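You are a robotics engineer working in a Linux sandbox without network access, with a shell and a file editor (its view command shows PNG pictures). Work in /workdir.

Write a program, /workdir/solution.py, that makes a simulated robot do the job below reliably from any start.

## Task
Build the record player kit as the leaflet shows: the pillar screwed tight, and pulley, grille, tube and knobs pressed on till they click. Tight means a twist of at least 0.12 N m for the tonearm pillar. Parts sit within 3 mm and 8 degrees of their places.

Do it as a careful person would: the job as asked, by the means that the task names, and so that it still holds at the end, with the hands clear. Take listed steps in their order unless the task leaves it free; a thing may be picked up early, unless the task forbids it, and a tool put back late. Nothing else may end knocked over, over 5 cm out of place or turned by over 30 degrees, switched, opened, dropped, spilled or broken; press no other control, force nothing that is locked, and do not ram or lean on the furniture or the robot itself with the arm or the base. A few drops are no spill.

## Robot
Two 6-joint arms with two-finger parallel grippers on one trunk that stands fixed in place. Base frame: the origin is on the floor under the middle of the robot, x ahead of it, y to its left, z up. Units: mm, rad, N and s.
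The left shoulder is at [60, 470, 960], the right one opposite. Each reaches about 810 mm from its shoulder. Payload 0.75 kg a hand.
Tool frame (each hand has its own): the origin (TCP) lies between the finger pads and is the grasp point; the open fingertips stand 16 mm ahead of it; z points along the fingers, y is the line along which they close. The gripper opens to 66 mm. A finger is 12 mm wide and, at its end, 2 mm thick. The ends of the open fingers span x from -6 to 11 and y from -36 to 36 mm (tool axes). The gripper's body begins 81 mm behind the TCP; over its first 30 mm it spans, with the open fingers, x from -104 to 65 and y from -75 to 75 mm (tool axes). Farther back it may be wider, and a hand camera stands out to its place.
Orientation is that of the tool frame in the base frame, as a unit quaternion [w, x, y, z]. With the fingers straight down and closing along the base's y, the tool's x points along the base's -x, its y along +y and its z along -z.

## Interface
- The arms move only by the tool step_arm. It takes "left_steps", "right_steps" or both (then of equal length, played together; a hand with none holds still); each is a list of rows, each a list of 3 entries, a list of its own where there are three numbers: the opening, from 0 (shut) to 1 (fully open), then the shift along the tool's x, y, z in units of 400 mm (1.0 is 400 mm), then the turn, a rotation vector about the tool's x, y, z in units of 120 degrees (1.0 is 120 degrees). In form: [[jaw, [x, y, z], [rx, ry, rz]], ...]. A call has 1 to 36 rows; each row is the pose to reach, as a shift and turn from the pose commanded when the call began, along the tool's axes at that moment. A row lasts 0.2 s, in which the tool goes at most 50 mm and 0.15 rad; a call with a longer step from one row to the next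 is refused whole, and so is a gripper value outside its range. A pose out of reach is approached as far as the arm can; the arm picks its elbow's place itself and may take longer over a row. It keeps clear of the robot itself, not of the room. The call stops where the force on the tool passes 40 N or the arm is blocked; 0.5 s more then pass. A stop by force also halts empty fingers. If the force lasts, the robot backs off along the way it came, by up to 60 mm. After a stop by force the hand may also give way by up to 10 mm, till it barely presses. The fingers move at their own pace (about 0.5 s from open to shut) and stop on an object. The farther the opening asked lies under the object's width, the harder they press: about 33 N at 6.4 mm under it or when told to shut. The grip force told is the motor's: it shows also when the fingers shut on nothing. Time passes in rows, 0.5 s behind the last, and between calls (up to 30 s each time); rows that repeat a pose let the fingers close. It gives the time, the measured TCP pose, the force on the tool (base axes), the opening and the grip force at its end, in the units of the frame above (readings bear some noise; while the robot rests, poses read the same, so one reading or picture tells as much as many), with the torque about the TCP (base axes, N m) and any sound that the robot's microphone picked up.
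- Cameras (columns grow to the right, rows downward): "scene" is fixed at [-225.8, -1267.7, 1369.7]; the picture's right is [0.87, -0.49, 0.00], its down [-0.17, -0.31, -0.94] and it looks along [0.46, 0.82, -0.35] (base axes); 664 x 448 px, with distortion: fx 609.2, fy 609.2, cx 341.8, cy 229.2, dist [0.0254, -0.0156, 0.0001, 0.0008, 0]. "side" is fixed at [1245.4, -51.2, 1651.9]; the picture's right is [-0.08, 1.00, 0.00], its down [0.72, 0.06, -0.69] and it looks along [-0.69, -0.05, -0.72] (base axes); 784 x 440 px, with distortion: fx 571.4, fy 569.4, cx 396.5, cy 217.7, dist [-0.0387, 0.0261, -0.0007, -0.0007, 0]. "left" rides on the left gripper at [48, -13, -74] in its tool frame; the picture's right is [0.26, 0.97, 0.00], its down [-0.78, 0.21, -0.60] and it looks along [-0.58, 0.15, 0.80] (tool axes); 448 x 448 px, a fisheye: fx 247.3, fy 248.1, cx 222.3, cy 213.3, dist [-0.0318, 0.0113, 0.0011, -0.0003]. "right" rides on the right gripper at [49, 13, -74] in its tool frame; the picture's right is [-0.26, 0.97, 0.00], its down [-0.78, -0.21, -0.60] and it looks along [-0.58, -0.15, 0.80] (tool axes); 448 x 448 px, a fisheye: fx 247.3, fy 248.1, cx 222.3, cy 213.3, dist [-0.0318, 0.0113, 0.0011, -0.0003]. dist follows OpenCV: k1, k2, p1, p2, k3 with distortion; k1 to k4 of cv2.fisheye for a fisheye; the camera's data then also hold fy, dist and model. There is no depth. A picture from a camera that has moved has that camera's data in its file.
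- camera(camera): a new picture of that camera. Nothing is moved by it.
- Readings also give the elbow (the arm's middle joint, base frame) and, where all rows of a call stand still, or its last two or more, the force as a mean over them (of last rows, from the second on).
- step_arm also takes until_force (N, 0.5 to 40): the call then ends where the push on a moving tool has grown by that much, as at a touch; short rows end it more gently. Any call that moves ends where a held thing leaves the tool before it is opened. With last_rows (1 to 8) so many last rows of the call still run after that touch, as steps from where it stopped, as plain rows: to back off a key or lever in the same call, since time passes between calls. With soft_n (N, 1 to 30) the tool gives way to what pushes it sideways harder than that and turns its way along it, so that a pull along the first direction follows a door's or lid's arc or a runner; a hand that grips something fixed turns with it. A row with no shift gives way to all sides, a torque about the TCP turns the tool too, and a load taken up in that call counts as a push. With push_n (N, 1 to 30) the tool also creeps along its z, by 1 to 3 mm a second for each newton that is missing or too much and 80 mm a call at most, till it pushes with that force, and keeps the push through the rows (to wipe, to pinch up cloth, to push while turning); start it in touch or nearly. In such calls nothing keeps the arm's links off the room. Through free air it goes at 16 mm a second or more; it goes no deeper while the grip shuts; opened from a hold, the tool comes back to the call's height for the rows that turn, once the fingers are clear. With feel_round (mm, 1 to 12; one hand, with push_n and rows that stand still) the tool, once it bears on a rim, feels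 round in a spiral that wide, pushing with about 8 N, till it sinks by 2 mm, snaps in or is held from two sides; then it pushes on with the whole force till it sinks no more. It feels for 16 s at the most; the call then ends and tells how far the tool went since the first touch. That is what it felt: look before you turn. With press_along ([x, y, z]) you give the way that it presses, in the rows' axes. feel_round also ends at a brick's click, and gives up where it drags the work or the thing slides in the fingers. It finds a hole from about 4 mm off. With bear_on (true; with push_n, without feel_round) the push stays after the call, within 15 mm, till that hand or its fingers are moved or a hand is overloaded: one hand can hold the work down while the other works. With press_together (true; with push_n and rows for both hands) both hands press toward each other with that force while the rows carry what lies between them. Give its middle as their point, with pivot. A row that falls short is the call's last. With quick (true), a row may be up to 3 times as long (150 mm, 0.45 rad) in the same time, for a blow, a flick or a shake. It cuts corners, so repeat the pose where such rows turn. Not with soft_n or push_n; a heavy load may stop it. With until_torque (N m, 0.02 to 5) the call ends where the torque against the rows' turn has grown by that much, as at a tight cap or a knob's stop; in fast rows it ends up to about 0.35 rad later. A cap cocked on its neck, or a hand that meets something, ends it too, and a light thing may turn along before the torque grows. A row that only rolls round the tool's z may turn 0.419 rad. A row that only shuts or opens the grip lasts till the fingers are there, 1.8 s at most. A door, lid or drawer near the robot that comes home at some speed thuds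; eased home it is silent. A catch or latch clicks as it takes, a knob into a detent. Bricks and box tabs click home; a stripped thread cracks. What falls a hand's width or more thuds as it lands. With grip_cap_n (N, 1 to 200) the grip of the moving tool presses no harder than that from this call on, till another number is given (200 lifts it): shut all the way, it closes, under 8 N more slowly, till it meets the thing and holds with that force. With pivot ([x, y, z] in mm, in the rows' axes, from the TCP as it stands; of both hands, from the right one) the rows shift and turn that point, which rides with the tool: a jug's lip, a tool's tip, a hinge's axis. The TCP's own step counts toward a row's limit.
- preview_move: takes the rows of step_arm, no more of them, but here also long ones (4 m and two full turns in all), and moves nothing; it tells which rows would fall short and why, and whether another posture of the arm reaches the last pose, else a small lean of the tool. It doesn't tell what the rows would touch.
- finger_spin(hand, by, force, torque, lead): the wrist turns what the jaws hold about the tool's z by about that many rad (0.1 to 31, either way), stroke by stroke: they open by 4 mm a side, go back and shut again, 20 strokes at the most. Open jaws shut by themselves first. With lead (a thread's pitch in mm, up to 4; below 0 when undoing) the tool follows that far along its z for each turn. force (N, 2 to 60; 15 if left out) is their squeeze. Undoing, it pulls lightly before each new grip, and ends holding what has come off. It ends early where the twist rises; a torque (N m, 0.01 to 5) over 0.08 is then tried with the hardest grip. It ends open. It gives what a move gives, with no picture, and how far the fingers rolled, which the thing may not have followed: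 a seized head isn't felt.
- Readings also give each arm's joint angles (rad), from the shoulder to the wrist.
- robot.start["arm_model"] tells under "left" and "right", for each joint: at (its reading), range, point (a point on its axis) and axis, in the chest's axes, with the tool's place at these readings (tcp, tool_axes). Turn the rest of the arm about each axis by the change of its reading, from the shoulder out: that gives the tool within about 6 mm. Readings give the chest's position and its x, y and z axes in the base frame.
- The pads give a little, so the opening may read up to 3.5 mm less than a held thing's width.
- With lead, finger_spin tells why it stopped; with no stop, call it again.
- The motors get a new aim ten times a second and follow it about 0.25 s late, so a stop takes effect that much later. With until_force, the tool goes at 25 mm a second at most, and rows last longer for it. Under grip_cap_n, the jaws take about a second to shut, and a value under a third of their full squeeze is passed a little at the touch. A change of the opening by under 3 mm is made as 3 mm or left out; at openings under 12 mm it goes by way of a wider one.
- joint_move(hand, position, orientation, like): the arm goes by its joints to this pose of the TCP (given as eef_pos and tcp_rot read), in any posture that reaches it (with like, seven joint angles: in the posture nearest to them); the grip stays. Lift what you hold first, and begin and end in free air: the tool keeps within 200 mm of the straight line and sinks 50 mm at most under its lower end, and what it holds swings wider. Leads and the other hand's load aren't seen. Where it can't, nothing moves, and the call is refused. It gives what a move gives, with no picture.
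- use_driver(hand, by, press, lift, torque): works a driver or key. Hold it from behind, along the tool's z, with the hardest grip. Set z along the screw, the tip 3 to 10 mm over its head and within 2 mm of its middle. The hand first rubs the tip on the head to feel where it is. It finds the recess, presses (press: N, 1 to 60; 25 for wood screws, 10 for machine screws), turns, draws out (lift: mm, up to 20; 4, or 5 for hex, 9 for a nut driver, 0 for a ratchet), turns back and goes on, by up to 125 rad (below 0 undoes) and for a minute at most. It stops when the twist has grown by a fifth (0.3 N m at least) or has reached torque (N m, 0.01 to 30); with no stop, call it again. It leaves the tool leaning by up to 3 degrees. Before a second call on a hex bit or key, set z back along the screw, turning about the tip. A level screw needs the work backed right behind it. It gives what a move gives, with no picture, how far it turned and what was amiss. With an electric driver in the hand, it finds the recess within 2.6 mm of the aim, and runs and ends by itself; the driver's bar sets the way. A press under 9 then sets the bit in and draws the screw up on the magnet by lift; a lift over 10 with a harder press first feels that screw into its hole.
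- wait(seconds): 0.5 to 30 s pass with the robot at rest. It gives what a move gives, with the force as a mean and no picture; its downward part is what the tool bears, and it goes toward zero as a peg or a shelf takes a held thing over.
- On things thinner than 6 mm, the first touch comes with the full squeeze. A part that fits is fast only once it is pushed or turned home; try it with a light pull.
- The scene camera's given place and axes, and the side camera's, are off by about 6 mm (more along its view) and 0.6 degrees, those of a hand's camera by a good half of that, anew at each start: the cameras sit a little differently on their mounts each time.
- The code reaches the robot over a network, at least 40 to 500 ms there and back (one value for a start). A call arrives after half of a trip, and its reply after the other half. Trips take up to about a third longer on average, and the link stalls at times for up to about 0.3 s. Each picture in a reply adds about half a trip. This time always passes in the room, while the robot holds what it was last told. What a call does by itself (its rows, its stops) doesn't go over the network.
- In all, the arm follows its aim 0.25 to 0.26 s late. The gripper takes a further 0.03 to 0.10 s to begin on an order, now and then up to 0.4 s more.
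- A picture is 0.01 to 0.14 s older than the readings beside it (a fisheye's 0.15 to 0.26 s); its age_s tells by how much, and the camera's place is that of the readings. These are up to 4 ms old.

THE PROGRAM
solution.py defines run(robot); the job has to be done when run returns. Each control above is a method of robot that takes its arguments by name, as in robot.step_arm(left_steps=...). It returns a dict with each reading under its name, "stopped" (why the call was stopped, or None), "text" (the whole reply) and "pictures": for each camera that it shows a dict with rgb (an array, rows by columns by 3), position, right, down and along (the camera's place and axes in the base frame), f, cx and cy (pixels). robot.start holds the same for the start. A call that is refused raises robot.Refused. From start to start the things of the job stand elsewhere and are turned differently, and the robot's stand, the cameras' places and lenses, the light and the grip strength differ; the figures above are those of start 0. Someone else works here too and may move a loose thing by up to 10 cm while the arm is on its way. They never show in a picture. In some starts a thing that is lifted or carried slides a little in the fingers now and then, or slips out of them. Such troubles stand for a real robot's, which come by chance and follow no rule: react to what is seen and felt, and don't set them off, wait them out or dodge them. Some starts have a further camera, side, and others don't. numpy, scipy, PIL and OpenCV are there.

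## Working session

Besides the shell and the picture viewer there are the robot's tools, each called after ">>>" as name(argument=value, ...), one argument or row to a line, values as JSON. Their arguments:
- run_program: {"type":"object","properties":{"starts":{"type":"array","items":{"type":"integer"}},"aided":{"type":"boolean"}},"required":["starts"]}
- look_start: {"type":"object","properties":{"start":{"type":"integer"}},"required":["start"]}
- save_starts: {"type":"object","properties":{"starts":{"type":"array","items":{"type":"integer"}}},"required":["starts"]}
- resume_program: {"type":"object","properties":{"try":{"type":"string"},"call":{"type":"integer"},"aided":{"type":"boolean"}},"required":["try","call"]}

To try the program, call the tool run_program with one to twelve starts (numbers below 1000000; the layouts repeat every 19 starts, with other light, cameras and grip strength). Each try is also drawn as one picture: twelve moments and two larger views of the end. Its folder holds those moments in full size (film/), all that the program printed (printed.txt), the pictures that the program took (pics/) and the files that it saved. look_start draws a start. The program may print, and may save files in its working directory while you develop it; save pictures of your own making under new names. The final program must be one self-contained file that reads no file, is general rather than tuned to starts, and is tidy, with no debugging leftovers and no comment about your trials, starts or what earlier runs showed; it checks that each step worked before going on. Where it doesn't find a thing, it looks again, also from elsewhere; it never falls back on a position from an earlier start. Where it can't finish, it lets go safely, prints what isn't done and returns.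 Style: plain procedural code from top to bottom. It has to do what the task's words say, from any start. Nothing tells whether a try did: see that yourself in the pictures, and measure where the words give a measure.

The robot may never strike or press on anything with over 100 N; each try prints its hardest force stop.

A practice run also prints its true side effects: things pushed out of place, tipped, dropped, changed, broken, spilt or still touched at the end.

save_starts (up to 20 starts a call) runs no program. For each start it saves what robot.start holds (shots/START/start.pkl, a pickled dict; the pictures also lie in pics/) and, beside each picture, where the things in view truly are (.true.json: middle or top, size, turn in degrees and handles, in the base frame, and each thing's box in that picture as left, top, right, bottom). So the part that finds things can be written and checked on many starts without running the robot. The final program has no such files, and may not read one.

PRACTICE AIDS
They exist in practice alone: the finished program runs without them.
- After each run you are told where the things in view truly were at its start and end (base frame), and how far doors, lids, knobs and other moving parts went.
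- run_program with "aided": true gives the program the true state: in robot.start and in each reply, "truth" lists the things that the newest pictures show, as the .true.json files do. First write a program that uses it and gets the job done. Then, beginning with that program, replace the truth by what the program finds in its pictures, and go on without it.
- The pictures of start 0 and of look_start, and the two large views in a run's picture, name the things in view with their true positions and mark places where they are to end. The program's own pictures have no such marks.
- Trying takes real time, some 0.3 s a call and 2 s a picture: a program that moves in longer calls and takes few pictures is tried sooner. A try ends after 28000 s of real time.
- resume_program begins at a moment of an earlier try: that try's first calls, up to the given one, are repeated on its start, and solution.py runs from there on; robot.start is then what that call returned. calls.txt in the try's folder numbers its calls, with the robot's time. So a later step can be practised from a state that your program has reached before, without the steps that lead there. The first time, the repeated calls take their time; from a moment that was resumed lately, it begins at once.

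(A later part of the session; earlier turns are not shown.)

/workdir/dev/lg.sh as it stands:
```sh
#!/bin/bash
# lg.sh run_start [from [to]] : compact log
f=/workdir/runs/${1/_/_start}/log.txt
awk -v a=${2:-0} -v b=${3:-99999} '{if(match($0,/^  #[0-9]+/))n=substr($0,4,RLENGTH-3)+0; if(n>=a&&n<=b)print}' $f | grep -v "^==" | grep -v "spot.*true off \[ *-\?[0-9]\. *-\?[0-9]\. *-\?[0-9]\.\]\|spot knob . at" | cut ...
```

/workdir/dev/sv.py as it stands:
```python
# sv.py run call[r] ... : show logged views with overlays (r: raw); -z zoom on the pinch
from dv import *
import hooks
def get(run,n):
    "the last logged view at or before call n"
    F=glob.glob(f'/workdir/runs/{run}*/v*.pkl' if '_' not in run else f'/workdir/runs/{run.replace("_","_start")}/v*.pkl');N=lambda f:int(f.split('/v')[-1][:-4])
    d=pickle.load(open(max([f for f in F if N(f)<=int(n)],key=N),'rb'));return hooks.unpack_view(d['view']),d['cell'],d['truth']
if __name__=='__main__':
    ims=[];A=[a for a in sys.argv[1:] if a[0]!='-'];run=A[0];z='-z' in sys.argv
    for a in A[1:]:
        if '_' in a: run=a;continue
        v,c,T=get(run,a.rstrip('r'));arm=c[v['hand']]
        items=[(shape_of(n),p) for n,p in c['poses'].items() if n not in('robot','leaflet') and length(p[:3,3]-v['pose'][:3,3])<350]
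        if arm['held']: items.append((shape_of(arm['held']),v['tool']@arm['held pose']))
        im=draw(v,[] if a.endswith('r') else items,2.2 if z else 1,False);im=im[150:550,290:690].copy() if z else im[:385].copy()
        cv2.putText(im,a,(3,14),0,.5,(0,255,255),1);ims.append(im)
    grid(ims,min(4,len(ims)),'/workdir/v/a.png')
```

>>> run_program(
  starts=[19017,19013,19006,19000,19010,19001,19002,19005,19011,19015],
  aided=true,
)

```text
start 19017: the program ran to its end; ended at 2397 s after 1725 calls; force stops 0; side effects: none; picture: runs/057_start19017/film.png
truly, at the start (base frame, mm): player plinth middle [550.0, -30.0, 772.0], turned -90.0 degrees; brass bearing bush middle [404.0, 379.0, 759.0], turned -4.0 degrees; small motor middle [638.0, 137.0, 761.0], turned -13.0 degrees; rubber idler wheel middle [515.0, -433.0, 751.0], turned -90.0 degrees; drive hub middle [432.0, 324.0, 770.0], turned -160.0 degrees; turntable platter middle [591.0, 282.0, 765.0], turned 3.0 degrees; singles adapter middle [406.0, -468.0, 750.0], turned -165.0 degrees; forked arm rest middle [590.0, -310.0, 782.0], turned -90.0 degrees; tonearm middle [560.0, -248.0, 757.0], turned -110.0 degrees; counterweight middle [515.0, -309.0, 758.0], turned -90.0 degrees; pickup cartridge middle [715.0, -310.0, 750.0], turned 151.0 degrees; small speaker middle [665.0, -433.0, 758.0], turned -90.0 degrees; motor pulley middle [692.0, -228.0, 753.0], turned 95.0 degrees; tonearm pillar middle [550.0, -352.0, 758.0], turned 141.0 degrees; speaker grille middle [590.0, -433.0, 753.0], turned -90.0 degrees; amplifier tube middle [670.0, -335.0, 757.0], turned 47.0 degrees
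truly, at the end (base frame, mm): player plinth middle [290.0, -25.0, 772.0], turned -89.0 degrees; brass bearing bush middle [289.0, 30.0, 777.0], turned -48.0 degrees; small motor middle [252.0, 79.0, 781.0], turned 73.0 degrees; rubber idler wheel middle [271.0, 67.0, 798.0], turned 49.0 degrees; drive hub middle [289.0, 30.0, 800.0], turned -128.0 degrees; turntable platter middle [289.0, 30.0, 812.0], turned 31.0 degrees; singles adapter middle [289.0, 31.0, 822.0], turned -147.0 degrees; forked arm rest middle [263.0, -81.0, 802.0], turned -89.0 degrees; tonearm middle [300.0, -80.0, 832.0], turned -90.0 degrees; counterweight middle [380.0, -80.0, 832.0], turned 90.0 degrees; pickup cartridge middle [217.0, -80.0, 833.0], turned -89.0 degrees; small speaker middle [364.0, -136.0, 778.0], turned 23.0 degrees; motor pulley middle [252.0, 79.0, 797.0], turned -118.0 degrees; tonearm pillar middle [353.0, -79.0, 804.0], turned -68.0 degrees; speaker grille middle [364.0, -136.0, 788.0], turned 56.0 degrees; amplifier tube middle [297.0, -137.0, 804.0], turned -83.0 degrees

start 19013: the program ran to its end; ended at 2809 s after 1911 calls; force stops 0; side effects: none; picture: runs/057_start19013/film.png
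truly, at the start (base frame, mm): player plinth middle [551.0, -20.0, 772.0], turned -91.0 degrees; brass bearing bush middle [458.0, 223.0, 763.0], turned 174.0 degrees; small motor middle [471.0, 321.0, 766.0], turned 93.0 degrees; rubber idler wheel middle [508.0, -307.0, 754.0], turned 53.0 degrees; drive hub middle [409.0, 335.0, 776.0], turned 88.0 degrees; turntable platter middle [598.0, 299.0, 765.0], turned -4.0 degrees; singles adapter middle [504.0, -374.0, 751.0], turned -132.0 degrees; forked arm rest middle [590.0, -310.0, 782.0], turned -90.0 degrees; tonearm middle [547.0, -245.0, 764.0], turned -90.0 degrees; counterweight middle [569.0, -183.0, 749.0], turned -6.0 degrees; pickup cartridge middle [740.0, -317.0, 748.0], turned -29.0 degrees; small speaker middle [717.0, -438.0, 755.0], turned -46.0 degrees; motor pulley middle [631.0, -339.0, 753.0], turned 99.0 degrees; tonearm pillar middle [625.0, -288.0, 757.0], turned 143.0 degrees; speaker grille middle [614.0, -414.0, 753.0], turned 148.0 degrees; amplifier tube middle [744.0, -374.0, 751.0], turned 179.0 degrees
truly, at the end (base frame, mm): player plinth middle [293.0, -39.0, 772.0], turned -91.0 degrees; brass bearing bush middle [294.0, 16.0, 777.0], turned 120.0 degrees; rubber idler wheel middle [278.0, 53.0, 798.0], turned 151.0 degrees; drive hub middle [295.0, 16.0, 800.0], turned 50.0 degrees; turntable platter middle [295.0, 16.0, 812.0], turned 28.0 degrees; singles adapter middle [294.0, 15.0, 822.0], turned -104.0 degrees; forked arm rest middle [264.0, -94.0, 802.0], turned -91.0 degrees; tonearm middle [301.0, -94.0, 832.0], turned -92.0 degrees; counterweight middle [381.0, -96.0, 832.0], turned -92.0 degrees; pickup cartridge middle [218.0, -92.0, 833.0], turned 89.0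 degrees; small speaker middle [363.0, -152.0, 778.0], turned 85.0 degrees; motor pulley middle [260.0, 67.0, 797.0], turned -129.0 degrees; tonearm pillar middle [354.0, -96.0, 804.0], turned 43.0 degrees; speaker grille middle [363.0, -153.0, 788.0], turned -83.0 degrees; amplifier tube middle [296.0, -152.0, 804.0], turned -75.0 degrees; ribbed knob middle [251.0, -156.0, 793.0], turned -134.0 degrees
solution.py:1075: RuntimeWarning: divide by zero encountered in divide
  contrast = min(np.abs(bore / beside - 1).mean() for beside in (face, np.median(face)))

start 19006: the program ran to its end; ended at 2768 s after 2001 calls; force stops 0; side effects: none; picture: runs/057_start19006/film.png
truly, at the start (base frame, mm): player plinth middle [479.0, -19.0, 772.0], turned 167.0 degrees; brass bearing bush middle [470.0, 212.0, 759.0], turned -88.0 degrees; small motor middle [413.0, 131.0, 755.0], turned -136.0 degrees; rubber idler wheel middle [515.0, -433.0, 751.0], turned -90.0 degrees; drive hub middle [462.0, 326.0, 770.0], turned 166.0 degrees; turntable platter middle [600.0, 280.0, 765.0], turned 0.0 degrees; singles adapter middle [412.0, -236.0, 751.0], turned 78.0 degrees; forked arm rest middle [590.0, -310.0, 782.0], turned -90.0 degrees; tonearm middle [547.0, -245.0, 764.0], turned -90.0 degrees; counterweight middle [650.0, -337.0, 758.0], turned 140.0 degrees; pickup cartridge middle [541.0, -364.0, 758.0], turned -115.0 degrees; small speaker middle [674.0, -406.0, 758.0], turned 21.0 degrees; motor pulley middle [714.0, -333.0, 747.0], turned 89.0 degrees; tonearm pillar middle [636.0, -295.0, 757.0], turned -79.0 degrees; speaker grille middle [590.0, -433.0, 753.0], turned -90.0 degrees; amplifier tube middle [743.0, -289.0, 751.0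], turned 168.0 degrees
truly, at the end (base frame, mm): player plinth middle [362.0, -27.0, 772.0], turned 165.0 degrees; brass bearing bush middle [415.0, -42.0, 777.0], turned 52.0 degrees; small motor middle [473.0, -20.0, 781.0], turned -133.0 degrees; rubber idler wheel middle [456.0, -34.0, 798.0], turned -17.0 degrees; drive hub middle [415.0, -42.0, 800.0], turned 88.0 degrees; turntable platter middle [415.0, -42.0, 812.0], turned 61.0 degrees; singles adapter middle [415.0, -42.0, 822.0], turned -179.0 degrees; forked arm rest middle [316.0, 14.0, 802.0], turned 165.0 degrees; tonearm middle [307.0, -22.0, 832.0], turned 165.0 degrees; counterweight middle [286.0, -100.0, 832.0], turned 165.0 degrees; pickup cartridge middle [329.0, 58.0, 833.0], turned 166.0 degrees; small speaker middle [236.0, -68.0, 778.0], turned -57.0 degrees; motor pulley middle [473.0, -20.0, 797.0], turned -163.0 degrees; tonearm pillar middle [293.0, -73.0, 804.0], turned -71.0 degrees; speaker grille middle [236.0, -68.0, 788.0], turned -76.0 degrees; amplifier tube middle [253.0, -3.0, 804.0], turned 92.0 degrees

start 19000: the program ran to its end; ended at 2624 s after 1724 calls; force stops 0; side effects: none; picture: runs/057_start19000/film.png
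truly, at the start (base frame, mm): player plinth middle [550.0, 70.0, 772.0], turned -90.0 degrees; brass bearing bush middle [514.0, 237.0, 752.0], turned -27.0 degrees; small motor middle [444.0, 231.0, 755.0], turned -3.0 degrees; rubber idler wheel middle [511.0, -314.0, 751.0], turned -91.0 degrees; drive hub middle [447.0, 339.0, 770.0], turned 48.0 degrees; turntable platter middle [600.0, 380.0, 765.0], turned 0.0 degrees; singles adapter middle [440.0, -333.0, 751.0], turned -90.0 degrees; forked arm rest middle [590.0, -210.0, 782.0], turned -90.0 degrees; tonearm middle [547.0, -145.0, 764.0], turned -90.0 degrees; counterweight middle [519.0, -92.0, 749.0], turned -11.0 degrees; pickup cartridge middle [569.0, -262.0, 758.0], turned -180.0 degrees; small speaker middle [724.0, -314.0, 755.0], turned 152.0 degrees; motor pulley middle [623.0, -220.0, 753.0], turned 31.0 degrees; tonearm pillar middle [690.0, -222.0, 757.0], turned 114.0 degrees; speaker grille middle [590.0, -333.0, 753.0], turned -90.0 degrees; amplifier tube middle [681.0, -156.0, 756.0], turned 51.0 degrees
truly, at the end (base frame, mm): player plinth middle [289.0, 36.0, 772.0], turned -91.0 degrees; brass bearing bush middle [290.0, 91.0, 777.0], turned 167.0 degrees; small motor middle [255.0, 142.0, 781.0], turned 54.0 degrees; rubber idler wheel middle [274.0, 129.0, 798.0], turned -108.0 degrees; drive hub middle [290.0, 91.0, 800.0], turned -78.0 degrees; turntable platter middle [290.0, 91.0, 812.0], turned -151.0 degrees; singles adapter middle [290.0, 91.0, 822.0], turned 175.0 degrees; forked arm rest middle [260.0, -18.0, 802.0], turned -92.0 degrees; tonearm middle [298.0, -18.0, 832.0], turned -91.0 degrees; counterweight middle [378.0, -20.0, 832.0], turned -91.0 degrees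; pickup cartridge middle [214.0, -16.0, 833.0], turned -91.0 degrees; small speaker middle [359.0, -77.0, 778.0], turned -76.0 degrees; motor pulley middle [255.0, 142.0, 797.0], turned 69.0 degrees; tonearm pillar middle [350.0, -20.0, 804.0], turned -87.0 degrees; speaker grille middle [359.0, -77.0, 788.0], turned 9.0 degrees; amplifier tube middle [292.0, -76.0, 804.0], turned -46.0 degrees

start 19010: the program ran to its end; ended at 2547 s after 1892 calls; force stops 1, the hardest at 40 N; side effects: none; picture: runs/057_start19010/film.png
truly, at the start (base frame, mm): player plinth middle [463.0, -19.0, 772.0], turned 12.0 degrees; brass bearing bush middle [562.0, 452.0, 753.0], turned 67.0 degrees; small motor middle [481.0, 341.0, 766.0], turned 1.0 degrees; rubber idler wheel middle [515.0, -433.0, 751.0], turned -90.0 degrees; drive hub middle [446.0, 265.0, 777.0], turned 85.0 degrees; turntable platter middle [596.0, 277.0, 765.0], turned 1.0 degrees; singles adapter middle [416.0, -422.0, 751.0], turned 135.0 degrees; forked arm rest middle [590.0, -310.0, 782.0], turned -90.0 degrees; tonearm middle [547.0, -245.0, 764.0], turned -90.0 degrees; counterweight middle [630.0, -350.0, 758.0], turned 64.0 degrees; pickup cartridge middle [536.0, -298.0, 758.0], turned -92.0 degrees; small speaker middle [665.0, -433.0, 758.0], turned -90.0 degrees; motor pulley middle [686.0, -357.0, 753.0], turned -99.0 degrees; tonearm pillar middle [689.0, -168.0, 751.0], turned -127.0 degrees; speaker grille middle [590.0, -433.0, 753.0], turned -90.0 degrees; amplifier tube middle [737.0, -252.0, 751.0], turned -126.0 degrees
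truly, at the end (base frame, mm): player plinth middle [367.0, -43.0, 772.0], turned 13.0 degrees; brass bearing bush middle [313.0, -56.0, 777.0], turned 149.0 degrees; small motor middle [273.0, -102.0, 781.0], turned -65.0 degrees; rubber idler wheel middle [281.0, -81.0, 798.0], turned -75.0 degrees; drive hub middle [314.0, -56.0, 800.0], turned 5.0 degrees; turntable platter middle [314.0, -57.0, 812.0], turned -152.0 degrees; singles adapter middle [314.0, -57.0, 822.0], turned 136.0 degrees; forked arm rest middle [427.0, -57.0, 802.0], turned -166.0 degrees; tonearm middle [419.0, -21.0, 832.0], turned 14.0 degrees; counterweight middle [400.0, 57.0, 832.0], turned 14.0 degrees; pickup cartridge middle [438.0, -102.0, 833.0], turned -169.0 degrees; small speaker middle [459.0, 53.0, 778.0], turned -44.0 degrees; motor pulley middle [273.0, -102.0, 797.0], turned -28.0 degrees; tonearm pillar middle [406.0, 30.0, 804.0], turned 155.0 degrees; speaker grille middle [459.0, 53.0, 788.0], turned -21.0 degrees; amplifier tube middle [475.0, -12.0, 804.0], turned -45.0 degrees

start 19001: the program ran to its end; ended at 2866 s after 1815 calls; force stops 0; side effects: none; picture: runs/057_start19001/film.png
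truly, at the start (base frame, mm): player plinth middle [551.0, -15.0, 772.0], turned -90.0 degrees; brass bearing bush middle [410.0, 390.0, 759.0], turned -152.0 degrees; small motor middle [556.0, 434.0, 755.0], turned -178.0 degrees; rubber idler wheel middle [515.0, -433.0, 751.0], turned -90.0 degrees; drive hub middle [398.0, 285.0, 765.0], turned 103.0 degrees; turntable platter middle [600.0, 280.0, 765.0], turned 0.0 degrees; singles adapter middle [503.0, -321.0, 753.0], turned 2.0 degrees; forked arm rest middle [590.0, -310.0, 782.0], turned -90.0 degrees; tonearm middle [547.0, -245.0, 764.0], turned -90.0 degrees; counterweight middle [628.0, -355.0, 758.0], turned -59.0 degrees; pickup cartridge middle [632.0, -304.0, 758.0], turned -6.0 degrees; small speaker middle [718.0, -395.0, 751.0], turned 104.0 degrees; motor pulley middle [716.0, -342.0, 747.0], turned 20.0 degrees; tonearm pillar middle [537.0, -372.0, 757.0], turned -173.0 degrees; speaker grille middle [590.0, -433.0, 753.0], turned -90.0 degrees; amplifier tube middle [720.0, -254.0, 750.0], turned 2.0 degrees
truly, at the end (base frame, mm): player plinth middle [287.0, -40.0, 772.0], turned -89.0 degrees; brass bearing bush middle [286.0, 15.0, 777.0], turned 159.0 degrees; small motor middle [249.0, 64.0, 781.0], turned -109.0 degrees; rubber idler wheel middle [268.0, 52.0, 798.0], turned 76.0 degrees; drive hub middle [286.0, 15.0, 800.0], turned 89.0 degrees; turntable platter middle [285.0, 15.0, 812.0], turned 31.0 degrees; singles adapter middle [285.0, 15.0, 822.0], turned 71.0 degrees; forked arm rest middle [260.0, -96.0, 802.0], turned -88.0 degrees; tonearm middle [296.0, -95.0, 832.0], turned -89.0 degrees; counterweight middle [376.0, -94.0, 832.0], turned 91.0 degrees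; pickup cartridge middle [213.0, -98.0, 833.0], turned 90.0 degrees; small speaker middle [360.0, -151.0, 778.0], turned -130.0 degrees; motor pulley middle [249.0, 64.0, 797.0], turned 127.0 degrees; tonearm pillar middle [349.0, -94.0, 804.0], turned -130.0 degrees; speaker grille middle [360.0, -151.0, 788.0], turned 24.0 degrees; amplifier tube middle [293.0, -152.0, 804.0], turned 39.0 degrees

start 19002: the program ran to its end; ended at 2749 s after 1746 calls; force stops 0; side effects: none; picture: runs/057_start19002/film.png
truly, at the start (base frame, mm): player plinth middle [546.0, 12.0, 772.0], turned 3.0 degrees; brass bearing bush middle [477.0, 347.0, 759.0], turned -25.0 degrees; small motor middle [476.0, 216.0, 766.0], turned 113.0 degrees; rubber idler wheel middle [515.0, -433.0, 751.0], turned -90.0 degrees; drive hub middle [489.0, 291.0, 770.0], turned -36.0 degrees; turntable platter middle [611.0, 276.0, 765.0], turned 1.0 degrees; singles adapter middle [440.0, -433.0, 751.0], turned -90.0 degrees; forked arm rest middle [590.0, -310.0, 782.0], turned -90.0 degrees; tonearm middle [547.0, -245.0, 764.0], turned -90.0 degrees; counterweight middle [678.0, -169.0, 752.0], turned 128.0 degrees; pickup cartridge middle [540.0, -376.0, 758.0], turned -85.0 degrees; small speaker middle [724.0, -432.0, 751.0], turned -73.0 degrees; motor pulley middle [680.0, -227.0, 753.0], turned 7.0 degrees; tonearm pillar middle [556.0, -158.0, 751.0], turned -72.0 degrees; speaker grille middle [590.0, -433.0, 753.0], turned -90.0 degrees; amplifier tube middle [628.0, -367.0, 757.0], turned -37.0 degrees
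truly, at the end (base frame, mm): player plinth middle [349.0, -45.0, 772.0], turned 3.0 degrees; brass bearing bush middle [294.0, -48.0, 777.0], turned -61.0 degrees; small motor middle [246.0, -87.0, 781.0], turned 3.0 degrees; rubber idler wheel middle [258.0, -67.0, 798.0], turned -55.0 degrees; drive hub middle [294.0, -48.0, 800.0], turned -173.0 degrees; turntable platter middle [294.0, -49.0, 812.0], turned 19.0 degrees; singles adapter middle [294.0, -48.0, 822.0], turned -81.0 degrees; forked arm rest middle [405.0, -69.0, 802.0], turned -176.0 degrees; tonearm middle [403.0, -32.0, 832.0], turned 3.0 degrees; counterweight middle [398.0, 48.0, 832.0], turned -177.0 degrees; pickup cartridge middle [407.0, -115.0, 834.0], turned -176.0 degrees; small speaker middle [457.0, 34.0, 778.0], turned -64.0 degrees; motor pulley middle [246.0, -87.0, 797.0], turned -108.0 degrees; tonearm pillar middle [400.0, 21.0, 804.0], turned -158.0 degrees; speaker grille middle [456.0, 34.0, 788.0], turned 29.0 degrees; amplifier tube middle [460.0, -33.0, 804.0], turned -8.0 degrees

start 19005: the program ran to its end; ended at 2315 s after 1786 calls; force stops 1, the hardest at 41 N; side effects: none; picture: runs/057_start19005/film.png
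truly, at the start (base frame, mm): player plinth middle [550.0, 70.0, 772.0], turned -90.0 degrees; brass bearing bush middle [460.0, 518.0, 752.0], turned -168.0 degrees; small motor middle [502.0, 236.0, 762.0], turned -7.0 degrees; rubber idler wheel middle [535.0, -300.0, 751.0], turned -173.0 degrees; drive hub middle [470.0, 341.0, 770.0], turned -14.0 degrees; turntable platter middle [600.0, 380.0, 765.0], turned 0.0 degrees; singles adapter middle [410.0, -137.0, 751.0], turned 149.0 degrees; forked arm rest middle [590.0, -210.0, 782.0], turned -90.0 degrees; tonearm middle [547.0, -145.0, 764.0], turned -90.0 degrees; counterweight middle [547.0, -257.0, 758.0], turned -144.0 degrees; pickup cartridge middle [630.0, -226.0, 758.0], turned -53.0 degrees; small speaker middle [665.0, -333.0, 758.0], turned -90.0 degrees; motor pulley middle [719.0, -236.0, 747.0], turned -138.0 degrees; tonearm pillar middle [678.0, -232.0, 757.0], turned 24.0 degrees; speaker grille middle [590.0, -333.0, 753.0], turned -90.0 degrees; amplifier tube middle [682.0, -167.0, 757.0], turned 141.0 degrees
truly, at the end (base frame, mm): player plinth middle [294.0, 44.0, 772.0], turned -91.0 degrees; brass bearing bush middle [295.0, 99.0, 777.0], turned -133.0 degrees; small motor middle [261.0, 150.0, 781.0], turned -80.0 degrees; rubber idler wheel middle [279.0, 136.0, 798.0], turned 167.0 degrees; drive hub middle [296.0, 99.0, 800.0], turned -81.0 degrees; turntable platter middle [296.0, 99.0, 812.0], turned 28.0 degrees; singles adapter middle [296.0, 99.0, 822.0], turned 141.0 degrees; forked arm rest middle [265.0, -10.0, 802.0], turned -92.0 degrees; tonearm middle [303.0, -11.0, 832.0], turned -92.0 degrees; counterweight middle [384.0, -13.0, 832.0], turned 88.0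 degrees; pickup cartridge middle [220.0, -8.0, 833.0], turned -91.0 degrees; small speaker middle [364.0, -70.0, 778.0], turned 6.0 degrees; motor pulley middle [261.0, 150.0, 797.0], turned -34.0 degrees; tonearm pillar middle [355.0, -13.0, 804.0], turned -61.0 degrees; speaker grille middle [364.0, -70.0, 788.0], turned 7.0 degrees; amplifier tube middle [297.0, -68.0, 804.0], turned -76.0 degrees

start 19011: the program ran to its end; ended at 2111 s after 1569 calls; force stops 0; side effects: none; picture: runs/057_start19011/film.png
truly, at the start (base frame, mm): player plinth middle [555.0, 77.0, 772.0], turned -89.0 degrees; brass bearing bush middle [543.0, 499.0, 759.0], turned -2.0 degrees; small motor middle [461.0, 328.0, 766.0], turned 154.0 degrees; rubber idler wheel middle [515.0, -333.0, 751.0], turned -90.0 degrees; drive hub middle [431.0, 392.0, 777.0], turned 104.0 degrees; turntable platter middle [600.0, 380.0, 765.0], turned 0.0 degrees; singles adapter middle [408.0, -304.0, 751.0], turned 46.0 degrees; forked arm rest middle [590.0, -210.0, 782.0], turned -90.0 degrees; tonearm middle [547.0, -145.0, 764.0], turned -90.0 degrees; counterweight middle [693.0, -237.0, 758.0], turned -121.0 degrees; pickup cartridge middle [632.0, -280.0, 758.0], turned 78.0 degrees; small speaker middle [665.0, -333.0, 758.0], turned -90.0 degrees; motor pulley middle [532.0, -278.0, 753.0], turned -165.0 degrees; tonearm pillar middle [679.0, -192.0, 757.0], turned -124.0 degrees; speaker grille middle [590.0, -333.0, 753.0], turned -90.0 degrees; amplifier tube middle [652.0, -90.0, 750.0], turned -48.0 degrees
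truly, at the end (base frame, mm): player plinth middle [293.0, 41.0, 772.0], turned -90.0 degrees; brass bearing bush middle [293.0, 97.0, 777.0], turned -72.0 degrees; small motor middle [257.0, 146.0, 781.0], turned 63.0 degrees; rubber idler wheel middle [276.0, 134.0, 798.0], turned -149.0 degrees; drive hub middle [293.0, 96.0, 800.0], turned 65.0 degrees; turntable platter middle [293.0, 96.0, 812.0], turned 29.0 degrees; singles adapter middle [293.0, 97.0, 822.0], turned 155.0 degrees; forked arm rest middle [266.0, -14.0, 802.0], turned -90.0 degrees; tonearm middle [303.0, -14.0, 832.0], turned -90.0 degrees; counterweight middle [383.0, -14.0, 832.0], turned -90.0 degrees; pickup cartridge middle [220.0, -14.0, 834.0], turned 89.0 degrees; small speaker middle [366.0, -70.0, 778.0], turned -49.0 degrees; motor pulley middle [257.0, 146.0, 797.0], turned -30.0 degrees; tonearm pillar middle [355.0, -14.0, 804.0], turned -67.0 degrees; speaker grille middle [366.0, -71.0, 788.0], turned 17.0 degrees; amplifier tube middle [299.0, -71.0, 804.0], turned 9.0 degrees

start 19015: the program ran to its end; ended at 2129 s after 1613 calls; force stops 0; side effects: none; picture: runs/057_start19015/film.png
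truly, at the start (base frame, mm): player plinth middle [550.0, 20.0, 772.0], turned -90.0 degrees; brass bearing bush middle [464.0, 404.0, 759.0], turned 47.0 degrees; small motor middle [619.0, 195.0, 755.0], turned -160.0 degrees; rubber idler wheel middle [531.0, -358.0, 751.0], turned 57.0 degrees; drive hub middle [388.0, 340.0, 766.0], turned -106.0 degrees; turntable platter middle [588.0, 340.0, 765.0], turned 1.0 degrees; singles adapter middle [405.0, -378.0, 751.0], turned -24.0 degrees; forked arm rest middle [590.0, -260.0, 782.0], turned -90.0 degrees; tonearm middle [547.0, -195.0, 764.0], turned -90.0 degrees; counterweight middle [629.0, -143.0, 749.0], turned -4.0 degrees; pickup cartridge middle [555.0, -266.0, 758.0], turned 0.0 degrees; small speaker middle [665.0, -383.0, 758.0], turned -90.0 degrees; motor pulley middle [709.0, -227.0, 747.0], turned 117.0 degrees; tonearm pillar middle [632.0, -310.0, 757.0], turned 146.0 degrees; speaker grille middle [590.0, -383.0, 753.0], turned -90.0 degrees; amplifier tube middle [727.0, -321.0, 751.0], turned -66.0 degrees
truly, at the end (base frame, mm): player plinth middle [298.0, 18.0, 772.0], turned -91.0 degrees; brass bearing bush middle [298.0, 74.0, 777.0], turned -4.0 degrees; small motor middle [263.0, 124.0, 781.0], turned -136.0 degrees; rubber idler wheel middle [282.0, 111.0, 798.0], turned -65.0 degrees; drive hub middle [298.0, 73.0, 800.0], turned 179.0 degrees; turntable platter middle [298.0, 73.0, 812.0], turned 29.0 degrees; singles adapter middle [298.0, 74.0, 822.0], turned -42.0 degrees; forked arm rest middle [269.0, -36.0, 802.0], turned -91.0 degrees; tonearm middle [307.0, -37.0, 832.0], turned -90.0 degrees; counterweight middle [388.0, -37.0, 832.0], turned -90.0 degrees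; pickup cartridge middle [224.0, -37.0, 833.0], turned -90.0 degrees; small speaker middle [369.0, -95.0, 778.0], turned 3.0 degrees; motor pulley middle [263.0, 124.0, 797.0], turned -140.0 degrees; tonearm pillar middle [359.0, -37.0, 804.0], turned -62.0 degrees; speaker grille middle [369.0, -94.0, 788.0], turned 23.0 degrees; amplifier tube middle [302.0, -94.0, 804.0], turned 45.0 degrees
```

```bash
cd /workdir && ls runs | tail -12 && export OMP_NUM_THREADS=1 && python3 dev/sum.py 057 | cut -c1-900; for d in runs/057_*; do echo $d $(tail -1 $d/log.txt | cut -c1-100); done
```

```text
055_start17118
056_start17117
057_start19000
057_start19001
057_start19002
057_start19005
057_start19006
057_start19010
057_start19011
057_start19013
057_start19015
057_start19017
19000 L0 platter: call 1722, clock 2618, cpu 223, real 4125 | 258:motor is not where it was; 960:tonearm is not held as it should be; The record player is built. | picks {'motor': 2, 'tonearm': 2, 'speaker': 2} | off {}
19001 L1 platter: call 1812, clock 2859, cpu 242, real 4377 | The record player is built. | picks {'counterweight': 2, 'cartridge': 4} | off {}
19002 L2 platter: call 1744, clock 2743, cpu 200, real 4409 | The record player is built. | picks {} | off {}
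19005 L5 platter: call 1784, clock 2310, cpu 235, real 3576 | 167:spot grille t1 true off [10 8 -0] t0; 208:spot pulley NOT FOUND; 248:spot pillar NOT FOUND; 261:spot pulley t0 true off [8 11 -0] t0; 335:motor is not where it was; 484:fingers missed the pulley; 527:spot pulley t2 true off [7 10 -1] t0; 570:spot pillar t91 true off [7 12 -2] t90; 1633:FORCESTOP; The record player is built. | picks {'motor': 2, 'pulley': 2} | off {}
19006 L6 platter: call 1999, clock 2760, cpu 268, real 4106 | 142:spot platter t1 true off [-13 11 0] t0; 142:spot idler t1 true off [5 10 -1] t0; 142:spot bush t2 true off [-11 8 -0] t0; 142:spot cartridge t1 true off [3 10 0] t0; 156:spot hub t45 true off [-15 7 -1] t44; 156:spot grille t1 true off [5 12 -0] t0; 156:spot tonearm t0 true off [-0 10 2] t0; 156:spot rest t0 true off [2 12 1] t0; 171:spot pulley t88 true off [2 15 0] t90; 171:spot speaker t2 true off [4 14 0] t2; 171:spot tube t88 true off [2 15 -1] t92; 186:spot pillar t90 true off [1 13 -1] t90; 186:spot counterweight t90 true off [3 13 1] t63; 270:spot cartridge t74 true off [-12 4 -0] t74; 766:plinth doesn't show; 811:spot platter t1 true off [-16 2 -1] t0; The record player is built. | picks {'motor': 2, 'pulley': 2, 'platter': 2, 'cartridge': 3} | off {}
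19010 L10 platter: call 1890, clock 2542, cpu 238, real 4200 | 140:spot idler t1 true off [10 2 -1] t0; 154:spot grille t0 true off [10 3 -0] t0; 154:spot speaker t2 true off [10 3 0] t0; 970:fingers missed the cartridge; 1293:FORCESTOP; 1583:knob 1 is upside down; The record player is built. | picks {'bush': 2, 'cartridge': 3, 'knob 1': 2} | off {}
19011 L11 platter: call 1566, clock 2104, cpu 191, real 3421 | The record player is built. | picks {} | off {}
19013 L13 platter: call 1908, clock 2801, cpu 264, real 4265 | 220:FORCESTOP; The record player is built. | picks {'counterweight': 3, 'cartridge': 4, 'speaker': 2} | off {}
19015 L15 platter: call 1610, clock 2122, cpu 215, real 3510 | The record player is built. | picks {} | off {}
19017 L17 platter: call 1723, clock 2392, cpu 227, real 3838 | 288:motor is not where it was; 1426:knob 1 is not where it was; The record player is built. | picks {'motor': 3, 'cartridge': 2, 'knob 1': 2} | off {}
runs/057_start19000 The record player is built.
runs/057_start19001 The record player is built.
runs/057_start19002 The record player is built.
runs/057_start19005 The record player is built.
runs/057_start19006 The record player is built.
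runs/057_start19010 The record player is built.
runs/057_start19011 The record player is built.
runs/057_start19013 The record player is built.
runs/057_start19015 The record player is built.
runs/057_start19017 The record player is built.
```

```bash
cd /workdir && echo == 19006; dev/lg.sh 057_19006 735 870 | cut -c1-520; for r in 19001 19010 19013 19017 19006; do echo == $r; dev/lg.sh 057_$r | grep "pick cartridge\|the cartridge\|put_aside" | cut -c1-420; done; echo == 19000; dev/lg.sh 057_19000 925 1060 | cut -c1-420
```

```text
== 19006

#747 inspect hub 0.39 at [-54.8 0.5 19.5] err [0.5 0.5 0.3] TRUE [-55.1 0.8 20 ] tilt 0; 
#747 pick platter left w43/43 pitch 0 lean 1 cost 7.1 at [613 269 765] t1 off [-13 11 0] t0; #758 grasp seen 0.69 miss [0.7 -0.7 1.1] width 43.9; #761 held 0.68 moved [-0 1.2 -1.5] w 43.9 tilt 1/1; #761 put seat lean 12; #766 track_plinth NONE; 
Setback: the plinth doesn't show; #769 held 0.64 moved [-0.3 -0.2 5.6] w 43.9 tilt 0/1; #778 put_aside ok; 
#782 locate_plinth [367.1 -33 ] yaw 163.6; 
#791 inspect idler 0.57 at [-92.4 -18 17.5] err [0.7 -0 0.8] TRUE [-92.3 -18.5 18 ] tilt 0; 
#801 inspect hub 0.42 at [-54.9 0.4 19.4] err [0.4 0.4 0.5] TRUE [-55.1 0.8 20 ] tilt 0; #811 spot platter at [313 425 746] t1 off [-16 2 -1] t0; 
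#811 pick platter left w43/43 pitch 0 lean 1 cost 6.0 at [313 425 746] t1 off [-16 2 -1] t0; #821 grasp seen 0.65 miss [0.4 -0.4 0.3] width 44.1; #824 held 0.69 moved [-0 0.5 -0.3] w 43.9 tilt 1/1; #824 put seat lean 12; #829 held 0.70 moved [-0 0 0] w 43.9 tilt 11/11; #833 held 0.66 moved [-0.1 0.2 0 ] w 43.9 tilt 11/11; entry [1.1 -0.2 -6.3] [2.6, -5.2, -2.6]; left [1.4 -2.6 16.1] [2.3, -5.4, 8.0]; 
#856 inspect platter 0.57 at [-55.3 0.2 30.3] err [0.4 0.3 0.3] TRUE [-54.8 -0.2 32 ] tilt 0; 
#856 pick adapter right w38/38 pitch 0 lean 2 cost 0.2 at [412 -243 752] t2 off [-0 7 -1] t0; #867 grasp seen 0.34 miss [-0.5 -0.4 1 ] width 37.1; #868 put seat lean 0; 
== 19001
#1012 pick cartridge right w24/24 pitch 7 lean 7 cost 1.0 at [639 -302 758] t1 off [-7 -2 0] t0; #1024 grasp seen 0.55 miss [0.6 -0.2 -0.1] width 22.9; #1025 put seat lean 9; #1043 held 0.59 moved [0 -0.3 -0.1] w 22.9 tilt 1/2; #1047 held 0.53 moved [-0 -0 0.1] w 22.9 tilt 1/2; entry [0.3 0.3 -0.5] [0.1, -0.5, 7.1]; #1055 the right went: [-0.6, -5.0, -5.5]; left [-0.4 -0.3 4.3] [-2.2, -0.8, 7.9]; pressed 36.0 r [0.3 
#1115 pick cartridge right w24/24 pitch 7 lean 8 cost 1.6 at [220 -104 831] t1 off [-6 3 2] t0; #1126 grasp seen 0.42 miss [-0.7 0.8 0.1] width 22.9; #1136 nudge cartridge [-0.1 5.2 -0 ]; 
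#1167 pick cartridge right w24/24 pitch 7 lean 5 cost 1.5 at [219 -101 829] t3 off [-6 2 4] t1; #1177 grasp seen 0.38 miss [-0.1 0.2 0.4] width 22.9; #1184 nudge cartridge [-0.1 3.7 -0 ]; 
#1268 pick cartridge right w24/24 pitch 7 lean 9 cost 1.9 at [219 -92 832] t1 off [-6 -0 1] t1; #1278 grasp seen 0.42 miss [-0 0.2 -0.2] width 22.9; #1284 nudge cartridge [0.1 -5.4 0 ]; 
== 19010
#970 pick cartridge right w18/18 pitch 0 lean 1 cost 0.3 at [527 -300 758] t1 off [9 2 0] t0; 
Setback: the fingers missed the cartridge; 
#1016 pick cartridge right w24/24 pitch 30 lean 44 cost 1.9 at [560 -296 754] t74 off [9 3 -0] t74; #1027 grasp seen 0.46 miss [0.5 -0.4 0.3] width 22.8; #1028 put seat lean 30; #1045 held 0.50 moved [-0 0.3 0.2] w 22.8 tilt 1/1; #1050 held 0.51 moved [-0 -0.1 0.2] w 22.8 tilt 0/0; entry [-0.2 0.4 1.3] [-0.8, -2.2, 5.3]; #1058 the right went: [4.8, 1.5, -3.4]; #1063 held 0.44 moved [0 -0.7 1.8] w 22.8 tilt 1/0; entry
#1134 pick cartridge right w18/18 pitch 0 lean 1 cost 1.3 at [424 -106 831] t1 off [8 3 2] t1; #1145 grasp seen 0.38 miss [-0.4 2.2 2.2] width 16.8; #1154 nudge cartridge [5.3 1.2 0 ]; 
Setback: the knob 1 is upside down; #1586 held 0.54 moved [0 -0 0.1] w 21.6 tilt 0/None; #1595 put_aside ok; 
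== 19013
#1017 pick cartridge right w22/28 pitch 90 lean 33 cost 8.3 at [744 -314 748] t76 off [-4 -3 -0] t74; #1030 grasp seen 0.50 miss [1.3 0.5 0.5] width 19.8; #1031 put stop [295 -294] lean 34; #1035 held 0.45 moved [-0.3 -0.5 -0.4] w 19.8 tilt 74/77; 
#1065 pick cartridge right w24/24 pitch 45 lean 29 cost 2.2 at [296 -296 748] t74 off [-4 -2 -0] t74; #1075 grasp seen 0.53 miss [0.2 0.8 -0.3] width 22.7; #1076 put seat lean 45; #1095 held 0.63 moved [-0.2 -0.5 4.5] w 22.7 tilt 0/2; #1099 held 0.44 moved [-0.1 0.1 -0 ] w 22.7 tilt 0/2; entry [0.5 0.9 -4.8] [0.3, -0.1, 5.5]; #1108 the right went: [-0.9, 1.0, -6.7]: SANK; left [-0.4 1.8 -1 ] [0.3, -0.6, 0.4]; pressed
#1169 pick cartridge right w24/24 pitch 7 lean 7 cost 2.8 at [221 -97 832] t1 off [-3 -1 1] t0; #1182 grasp seen 0.29 miss [-1.6 -0.4 1.7] width 23.0; #1188 nudge cartridge [0 2.7 -0 ]; 
#1269 pick cartridge right w24/24 pitch 7 lean 5 cost 2.7 at [221 -88 832] t3 off [-3 -2 1] t1; #1279 grasp seen 0.37 miss [-0.4 -0.1 1.7] width 23.0; #1284 nudge cartridge [-0 -2.6 0 ]; 
== 19017
#1036 pick cartridge right w22/22 pitch 90 lean 36 cost 9.1 at [719 -315 750] t74 off [-4 5 0] t73; #1049 grasp seen 0.53 miss [-0.7 -0 0.8] width 23.0; #1050 put stop [518 -7] lean 47; #1054 held 0.50 moved [-0.6 -0.5 2.2] w 23.0 tilt 74/73; 
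#1086 pick cartridge left w24/24 pitch 45 lean 29 cost 2.2 at [520 -8 748] t74 off [-6 2 -0] t74; #1102 grasp seen 0.57 miss [-0.8 0.3 -0.1] width 23.0; #1103 put seat lean 45; #1119 held 0.54 moved [-0.1 0.6 0.5] w 23.0 tilt 0/1; #1123 held 0.40 moved [-0.1 -0 0.1] w 23.0 tilt 0/1; entry [0.6 -0.7 -2.3] [-2.1, 1.4, 6.2]; #1134 the left went: [0.0, -1.7, -3.3]; left [0.6 -5.4 5.3] [-2.5, 4.3, 9.7]; pressed 36.0 l [4.
== 19006
#171 candidates pillar [0.23, 0.19, 0.14]; #186 examine pillar 0.31 ends 0.24 0.14; #186 spot pillar at [635 -308 758] t90 off [1 13 -1] t90; #186 spot counterweight at [647 -350 757] t90 off [3 13 1] t63; #199 grasp seen 0.38 miss [0.4 -0.8 1.1] width 17.0; #204 held 0.38 moved [-0 -0.3 0.4] w 16.9 tilt 74/73; #213 put_aside ok; #245 grasp seen 0.42 miss [-0.3 -0.3 2.2] width 16.9; #250 held 0.49 moved [2.5 0.8 -1.3
Setback: the plinth doesn't show; #769 held 0.64 moved [-0.3 -0.2 5.6] w 43.9 tilt 0/1; #778 put_aside ok; 
#1251 pick cartridge left w18/18 pitch 75 lean 2 cost 4.3 at [296 248 751] t74 off [-12 4 -0] t74; #1265 grasp seen 0.36 miss [0.1 -0 0.8] width 17.0; #1266 put stop [298 217] lean 1; #1270 held 0.37 moved [0.8 -0.2 0.2] w 17.0 tilt 75/74; 
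#1300 pick cartridge left w18/18 pitch 38 lean 36 cost 1.8 at [296 216 751] t74 off [-12 3 -0] t74; #1311 grasp seen 0.54 miss [-0.3 -0.1 0.4] width 16.9; #1312 put seat lean 37; #1328 held 0.53 moved [0 0.4 -0.4] w 16.9 tilt 0/1; #1332 held 0.38 moved [0 0.2 0.1] w 16.9 tilt 0/1; entry [0.3 -0.4 0.5] [1.8, -0.1, 4.5]; #1339 the left went: [-0.3, 0.3, -5.7]: SANK; left [4.1 -1.9 5.2] [-1.1, 3.5, 7.4]; pressed 32.0 l 
#1469 pick cartridge left w24/24 pitch 0 lean 2 cost 1.9 at [332 54 832] t2 off [-6 5 1] t0; #1480 grasp seen 0.48 miss [-0.4 -0.6 1.8] width 22.9; #1486 nudge cartridge [2.5 -0.7 -0 ]; 
== 19000
#936 screw_tight tight True; 
#946 inspect pillar 0.12 at [55 62.1 23.5] err [0.1 0.2 0.7] TRUE [54.9 62 24 ] tilt 0; 
#946 pick tonearm right w22/22 pitch 15 lean 15 cost 1.0 at [549 -144 763] t1 off [-2 -1 1] t0; #959 grasp seen 0.34 miss [1.4 -0.6 2.3] width 20.9; #960 row 6 (right hand): the held thing left the tool; #960 HOLD w 0.0 grip 22 force 23.0 at [601.4 -144.3 835.4] stopped stopped in row 6 (right hand): the held thing left the tool; the commanded pose is now the measured; 
Setback: the tonearm is not held as it should be; 
#966 locate_plinth [290.5 37.2] yaw -90.9; 
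#976 pick tonearm right w8/8 pitch 15 lean 15 cost 2.0 at [553 -141 762] t3 off [-2 -1 2] t0; #992 grasp seen 0.34 miss [-0.4 0.4 0.3] width 6.0; #993 put seat lean 15; #997 held 0.31 moved [1.7 -0.2 0.9] w 6.0 tilt 2/9; #1001 held 0.39 moved [-1.4 0.3 -2.5] w 6.0 tilt 2/10; entry [-0.1 0.6 -2 ] [-0.2, -0.8, 4.6]; #1012 the right went: [-0.2, -1.2, -8.5]: SANK; left [0.7 0.1 -3.8] [-1.2, -2.7, 3.9]; 
#1031 inspect tonearm 0.47 at [55 9.2 51 ] err [0.2 0 0.1] TRUE [54.9 9 52 ] tilt 0; 
#1031 pick counterweight left w24/24 pitch 52 lean 51 cost 3.8 at [521 -91 749] t3 off [-2 -3 -0] t90; #1048 grasp seen 0.41 miss [-0.8 -1.2 0.6] width 22.8; #1049 put seat lean 37; #1053 held 0.41 moved [-1.3 0.4 0 ] w 22.8 tilt 89/38; #1057 held 0.44 moved [0.7 0.1 -0.3] w 22.8 tilt 91/38; entry [-5.4 -0.2 1.6] [3.5, -8.2, -2.8]; left [-0.8 0.3 1.8] [3.0, -7.6, -2.9]; 
```

```bash
cd /workdir && export OMP_NUM_THREADS=1; grep -E "^#(97[1-9]|98[0-5]) " runs/057_start19010/trace.txt | cut -c1-220; dev/lg.sh 057_19005 440 580 | cut -c1-400;  grep -E "^#(48[5-9]|49[0-9]) " runs/057_start19005/trace.txt | cut -c1-220; cd dev; rm -f ../v/a.png; python3 sv.py 057_19006 766 057_19010 978 978r 057_19005 492
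```

```text
#971 r n15 daim [ -377.7  -355.6   803.4  -653.   -432.7 -1784.7] dq [ -377.3  -359.5   795.9  -638.8  -432.8 -1771.6] lead [ -6.8  15.    5.5  -0.2   1.3 -10.2] F [0.2, 0.5, 1.0] w 65.5
#972 r n1 daim [0. 0. 0. 0. 0. 0.] dq [-0.1  1.7 -0.6  0.8  0.8 -0.5] lead [-6.6 13.3  6.1 -1.   0.5 -9.6] F [-0.2, 0.9, 2.0] w 65.5
#974 r n4 daim [  1.2  36.   10.6  -1.7 -43.7  27.9] dq [  0.3  36.6   7.9  -0.4 -46.6  11.3] lead [-5.7 12.9  8.4 -2.4  3.4  7. ] F [1.1, 0.8, 1.6] w 26.6
#975 r n1 daim [ 0.1  9.   2.1 -1.9 -8.8 -0. ] dq [-0.3  7.1  2.9  1.  -8.2  0.9] lead [-5.3 14.9  7.5 -5.3  2.7  6. ] F [0.3, 0.8, 1.4] w 26.6
#976 r n1 daim [ 0.1  9.2  1.8 -1.9 -9.9 -0. ] dq [ 0.5  6.6  2.2 -9.  -6.1  3.2] lead [-5.7 17.5  7.1  1.8 -1.2  2.7] F [0.7, 1.5, 1.7] w 26.6
#977 r n1 daim [  0.1   9.3   1.5   1.5 -11.2   0.1] dq [  0.4  11.   -0.3   0.1 -10.8   0.1] lead [-6.1 15.8  8.8  3.2 -1.6  2.7] F [0.6, -0.3, 1.7] w 26.6
#978 r n1 daim [  0.1   9.4   1.2   1.  -10.4   0.1] dq [ -0.2   8.    2.9   0.2 -10.9  -0.6] lead [-5.8 17.3  7.1  4.  -1.2  3.4] F [1.5, 0.7, 2.0] w 26.6
#979 r n1 daim [  0.1   9.6   0.9   1.3 -10.9   0.1] dq [  0.2   8.1   2.2   0.1 -10.4   1.9] lead [-5.9 18.8  5.7  5.3 -1.7  1.6] F [0.9, 0.8, 1.7] w 26.6
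#980 r n1 daim [ 0.   2.9  0.2  1.2 -3.9  0. ] dq [-0.3  6.7 -2.1  2.5 -5.3 -1.9] lead [-5.5 15.   8.   3.9 -0.3  3.4] F [1.6, 0.8, 2.1] w 26.6
#981 r n2 daim [0. 0. 0. 0. 0. 0.] dq [ 0.1 -0.6  6.2  1.6 -8.2  1.1] lead [-5.7 15.6  1.8  2.4  7.9  2.4] F [1.6, 0.3, 1.5] w 0.0
#982 r n2 daim [0. 0. 0. 0. 0. 0.] dq [-0.2  0.8 -1.6  0.8  2.7 -0.7] lead [-5.4 14.8  3.4  1.5  5.2  3. ] F [-1.8, -0.6, 1.7] w 10.1
#983 r n5 daim [  -0.3 -107.8  -35.1   -0.2  104.7    0.1] dq [ -0.3 -78.6 -30.3  -3.4 111.4   4. ] lead [ -5.4 -14.8  -0.8   4.8  -1.5  -0.8] F [0.6, 0.3, -2.4] w 10.1
#984 r n15 daim [ 952.4  326.6 -745.6 -172.2  527.1  737.9] dq [ 946.   294.6 -725.9 -167.1  515.   732.9] lead [  1.   20.9 -19.4   1.4   9.5   3.8] F [-2.8, -9.9, 0.7] w 66.0

#446 inspect bush 0.25 at [-54.8 -0.3 6 ] err [0.3 10.5 2.4] TRUE [-55 1 8] tilt 2; pressed 40.0 l [1.1 0 -1.7] [1.4, -1.3, 39.2]; 
#484 inspect bush 0.61 at [-55.2 -0.2 -5 ] err [0.3 -0.5 0.5] TRUE [-55 0 -3] tilt 0; 
#484 pick pulley right w14/14 pitch 30 lean 30 cost 6.6 at [711 -247 747] t0 off [8 11 -0] t0; 
Setback: the fingers missed the pulley; 
#504 locate_plinth [291.1 40.5] yaw -91.9; 
#514 candidates pulley [0.21]; #527 examine pulley 0.28; #527 spot pulley at [712 -246 748] t2 off [7 10 -1] t0; 
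#527 candidates pillar [0.18, 0.18, 0.18]; #543 examine pillar 0.21 ends 0.14 0.07; #557 examine pillar 0.15 ends 0.14 0.08; #570 examine pillar 0.23 ends 0.11 0.08; #570 spot pillar at [659 -251 759] t91 off [7 12 -2] t90; 
#570 pick pulley right w14/14 pitch 38 lean 36 cost 3.7 at [712 -246 748] t2 off [7 10 -1] t0; 
#485 l n14 daim [1293.1 -944.1  853.9 -230.2 -287.5 2434.8] dq [1279.8 -941.   845.  -223.7 -283.8 2425.9] lead [ 9.4 -4.2  7.7 -4.3  0.4  8.5] F [5.3, 0.4, 1.0] w 65.8
#486 r n15 daim [  583.9  1215.4 -1120.8  -304.4  -574.7   596.7] dq [  584.5  1229.7 -1150.6  -293.3  -560.4   587.9] lead [  1.2  -0.6  41.7  -8.  -14.2   9.9] F [1.6, 1.3, 1.3] w 66.1
#487 r n1 daim [0. 0. 0. 0. 0. 0.] dq [ 0.1 -0.3  1.  -0.3 -0.6  0.4] lead [  1.1  -0.3  40.7  -7.7 -13.6   9.5] F [0.4, 0.2, 1.3] w 66.1
#489 r n4 daim [ -12.9   80.2 -100.4   -2.1   28.8    9.1] dq [ -6.6  74.8 -77.9  -4.   25.    3.8] lead [ -5.1   5.4  18.2  -5.8 -10.   14.9] F [-6.7, -3.0, 1.8] w 23.2
#490 r n1 daim [0.  0.  0.4 1.7 9.5 0. ] dq [-2.4  0.4 -0.5  3.8  3.6 -0.9] lead [-2.7  5.  19.1 -7.8 -4.1 15.7] F [-0.6, 0.1, 1.6] w 23.2
#491 r n1 daim [ 0.  -0.   0.3  4.4  7.1  0. ] dq [-0.1  0.4  0.3  1.8 15.9  4.8] lead [ -2.6   4.6  19.1  -5.1 -12.9  10.9] F [-10.3, -4.6, 1.8] w 23.2
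#492 r n1 daim [ -1.8  21.3 -28.    6.3   6.   -4.9] dq [  0.6  18.6 -19.9  -2.9   2.8   3.7] lead [-5.1  7.4 10.9  4.1 -9.8  2.4] F [-11.2, -5.2, 1.8] w 23.2
#493 r n1 daim [ -1.8  22.  -29.7   3.3   5.   -5.2] dq [ -0.1  20.5 -29.2   3.    3.4   0.8] lead [-6.8  9.  10.4  4.4 -8.2 -3.6] F [-5.8, -2.3, 1.6] w 23.2
#494 r n1 daim [ -1.8  23.  -31.8   1.    9.1  -5.6] dq [ -3.1  11.3 -11.7   3.1  -4.   -6.2] lead [-5.5 20.7 -9.6  2.3  4.9 -3. ] F [-10.5, -4.2, 1.9] w 23.2
#495 r n1 daim [ -1.8  23.6 -32.9   3.1   9.2  -5.8] dq [ -3.7  27.6 -39.9   2.6  12.2  -4.4] lead [-3.6 16.8 -2.6  2.8  1.9 -4.3] F [-11.4, -5.4, 2.6] w 23.2
#496 r n1 daim [ -1.8  25.3 -36.5   7.4  10.4  -6.3] dq [ -3.8   4.7 -24.3   7.8   2.8 -10.7] lead [ -1.5  37.5 -14.7   2.4   9.6   0. ] F [-17.8, -7.4, 4.5] w 23.2
#497 r n1 daim [ -1.8  23.2 -37.7  13.8  21.2  -6.5] dq [ -2.3   3.  -43.1  14.5  24.7  -5.5] lead [-1.  57.8 -9.2  1.6  6.3 -1. ] F [-25.7, -11.2, 6.8] w 23.2
#498 r n2 daim [0. 0. 0. 0. 0. 0.] dq [ 0.2  0.2 -0.7  0.   0.5 -0. ] lead [-1.2 57.7 -8.5  1.6  5.8 -1. ] F [-25.2, -10.9, 7.1] w 0.0
#499 r n2 daim [0. 0. 0. 0. 0. 0.] dq [0. 0. 0. 0. 0. 0.] lead [-1.2 57.7 -8.5  1.6  5.8 -1. ] F [-25.5, -10.7, 8.0] w 10.1
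```

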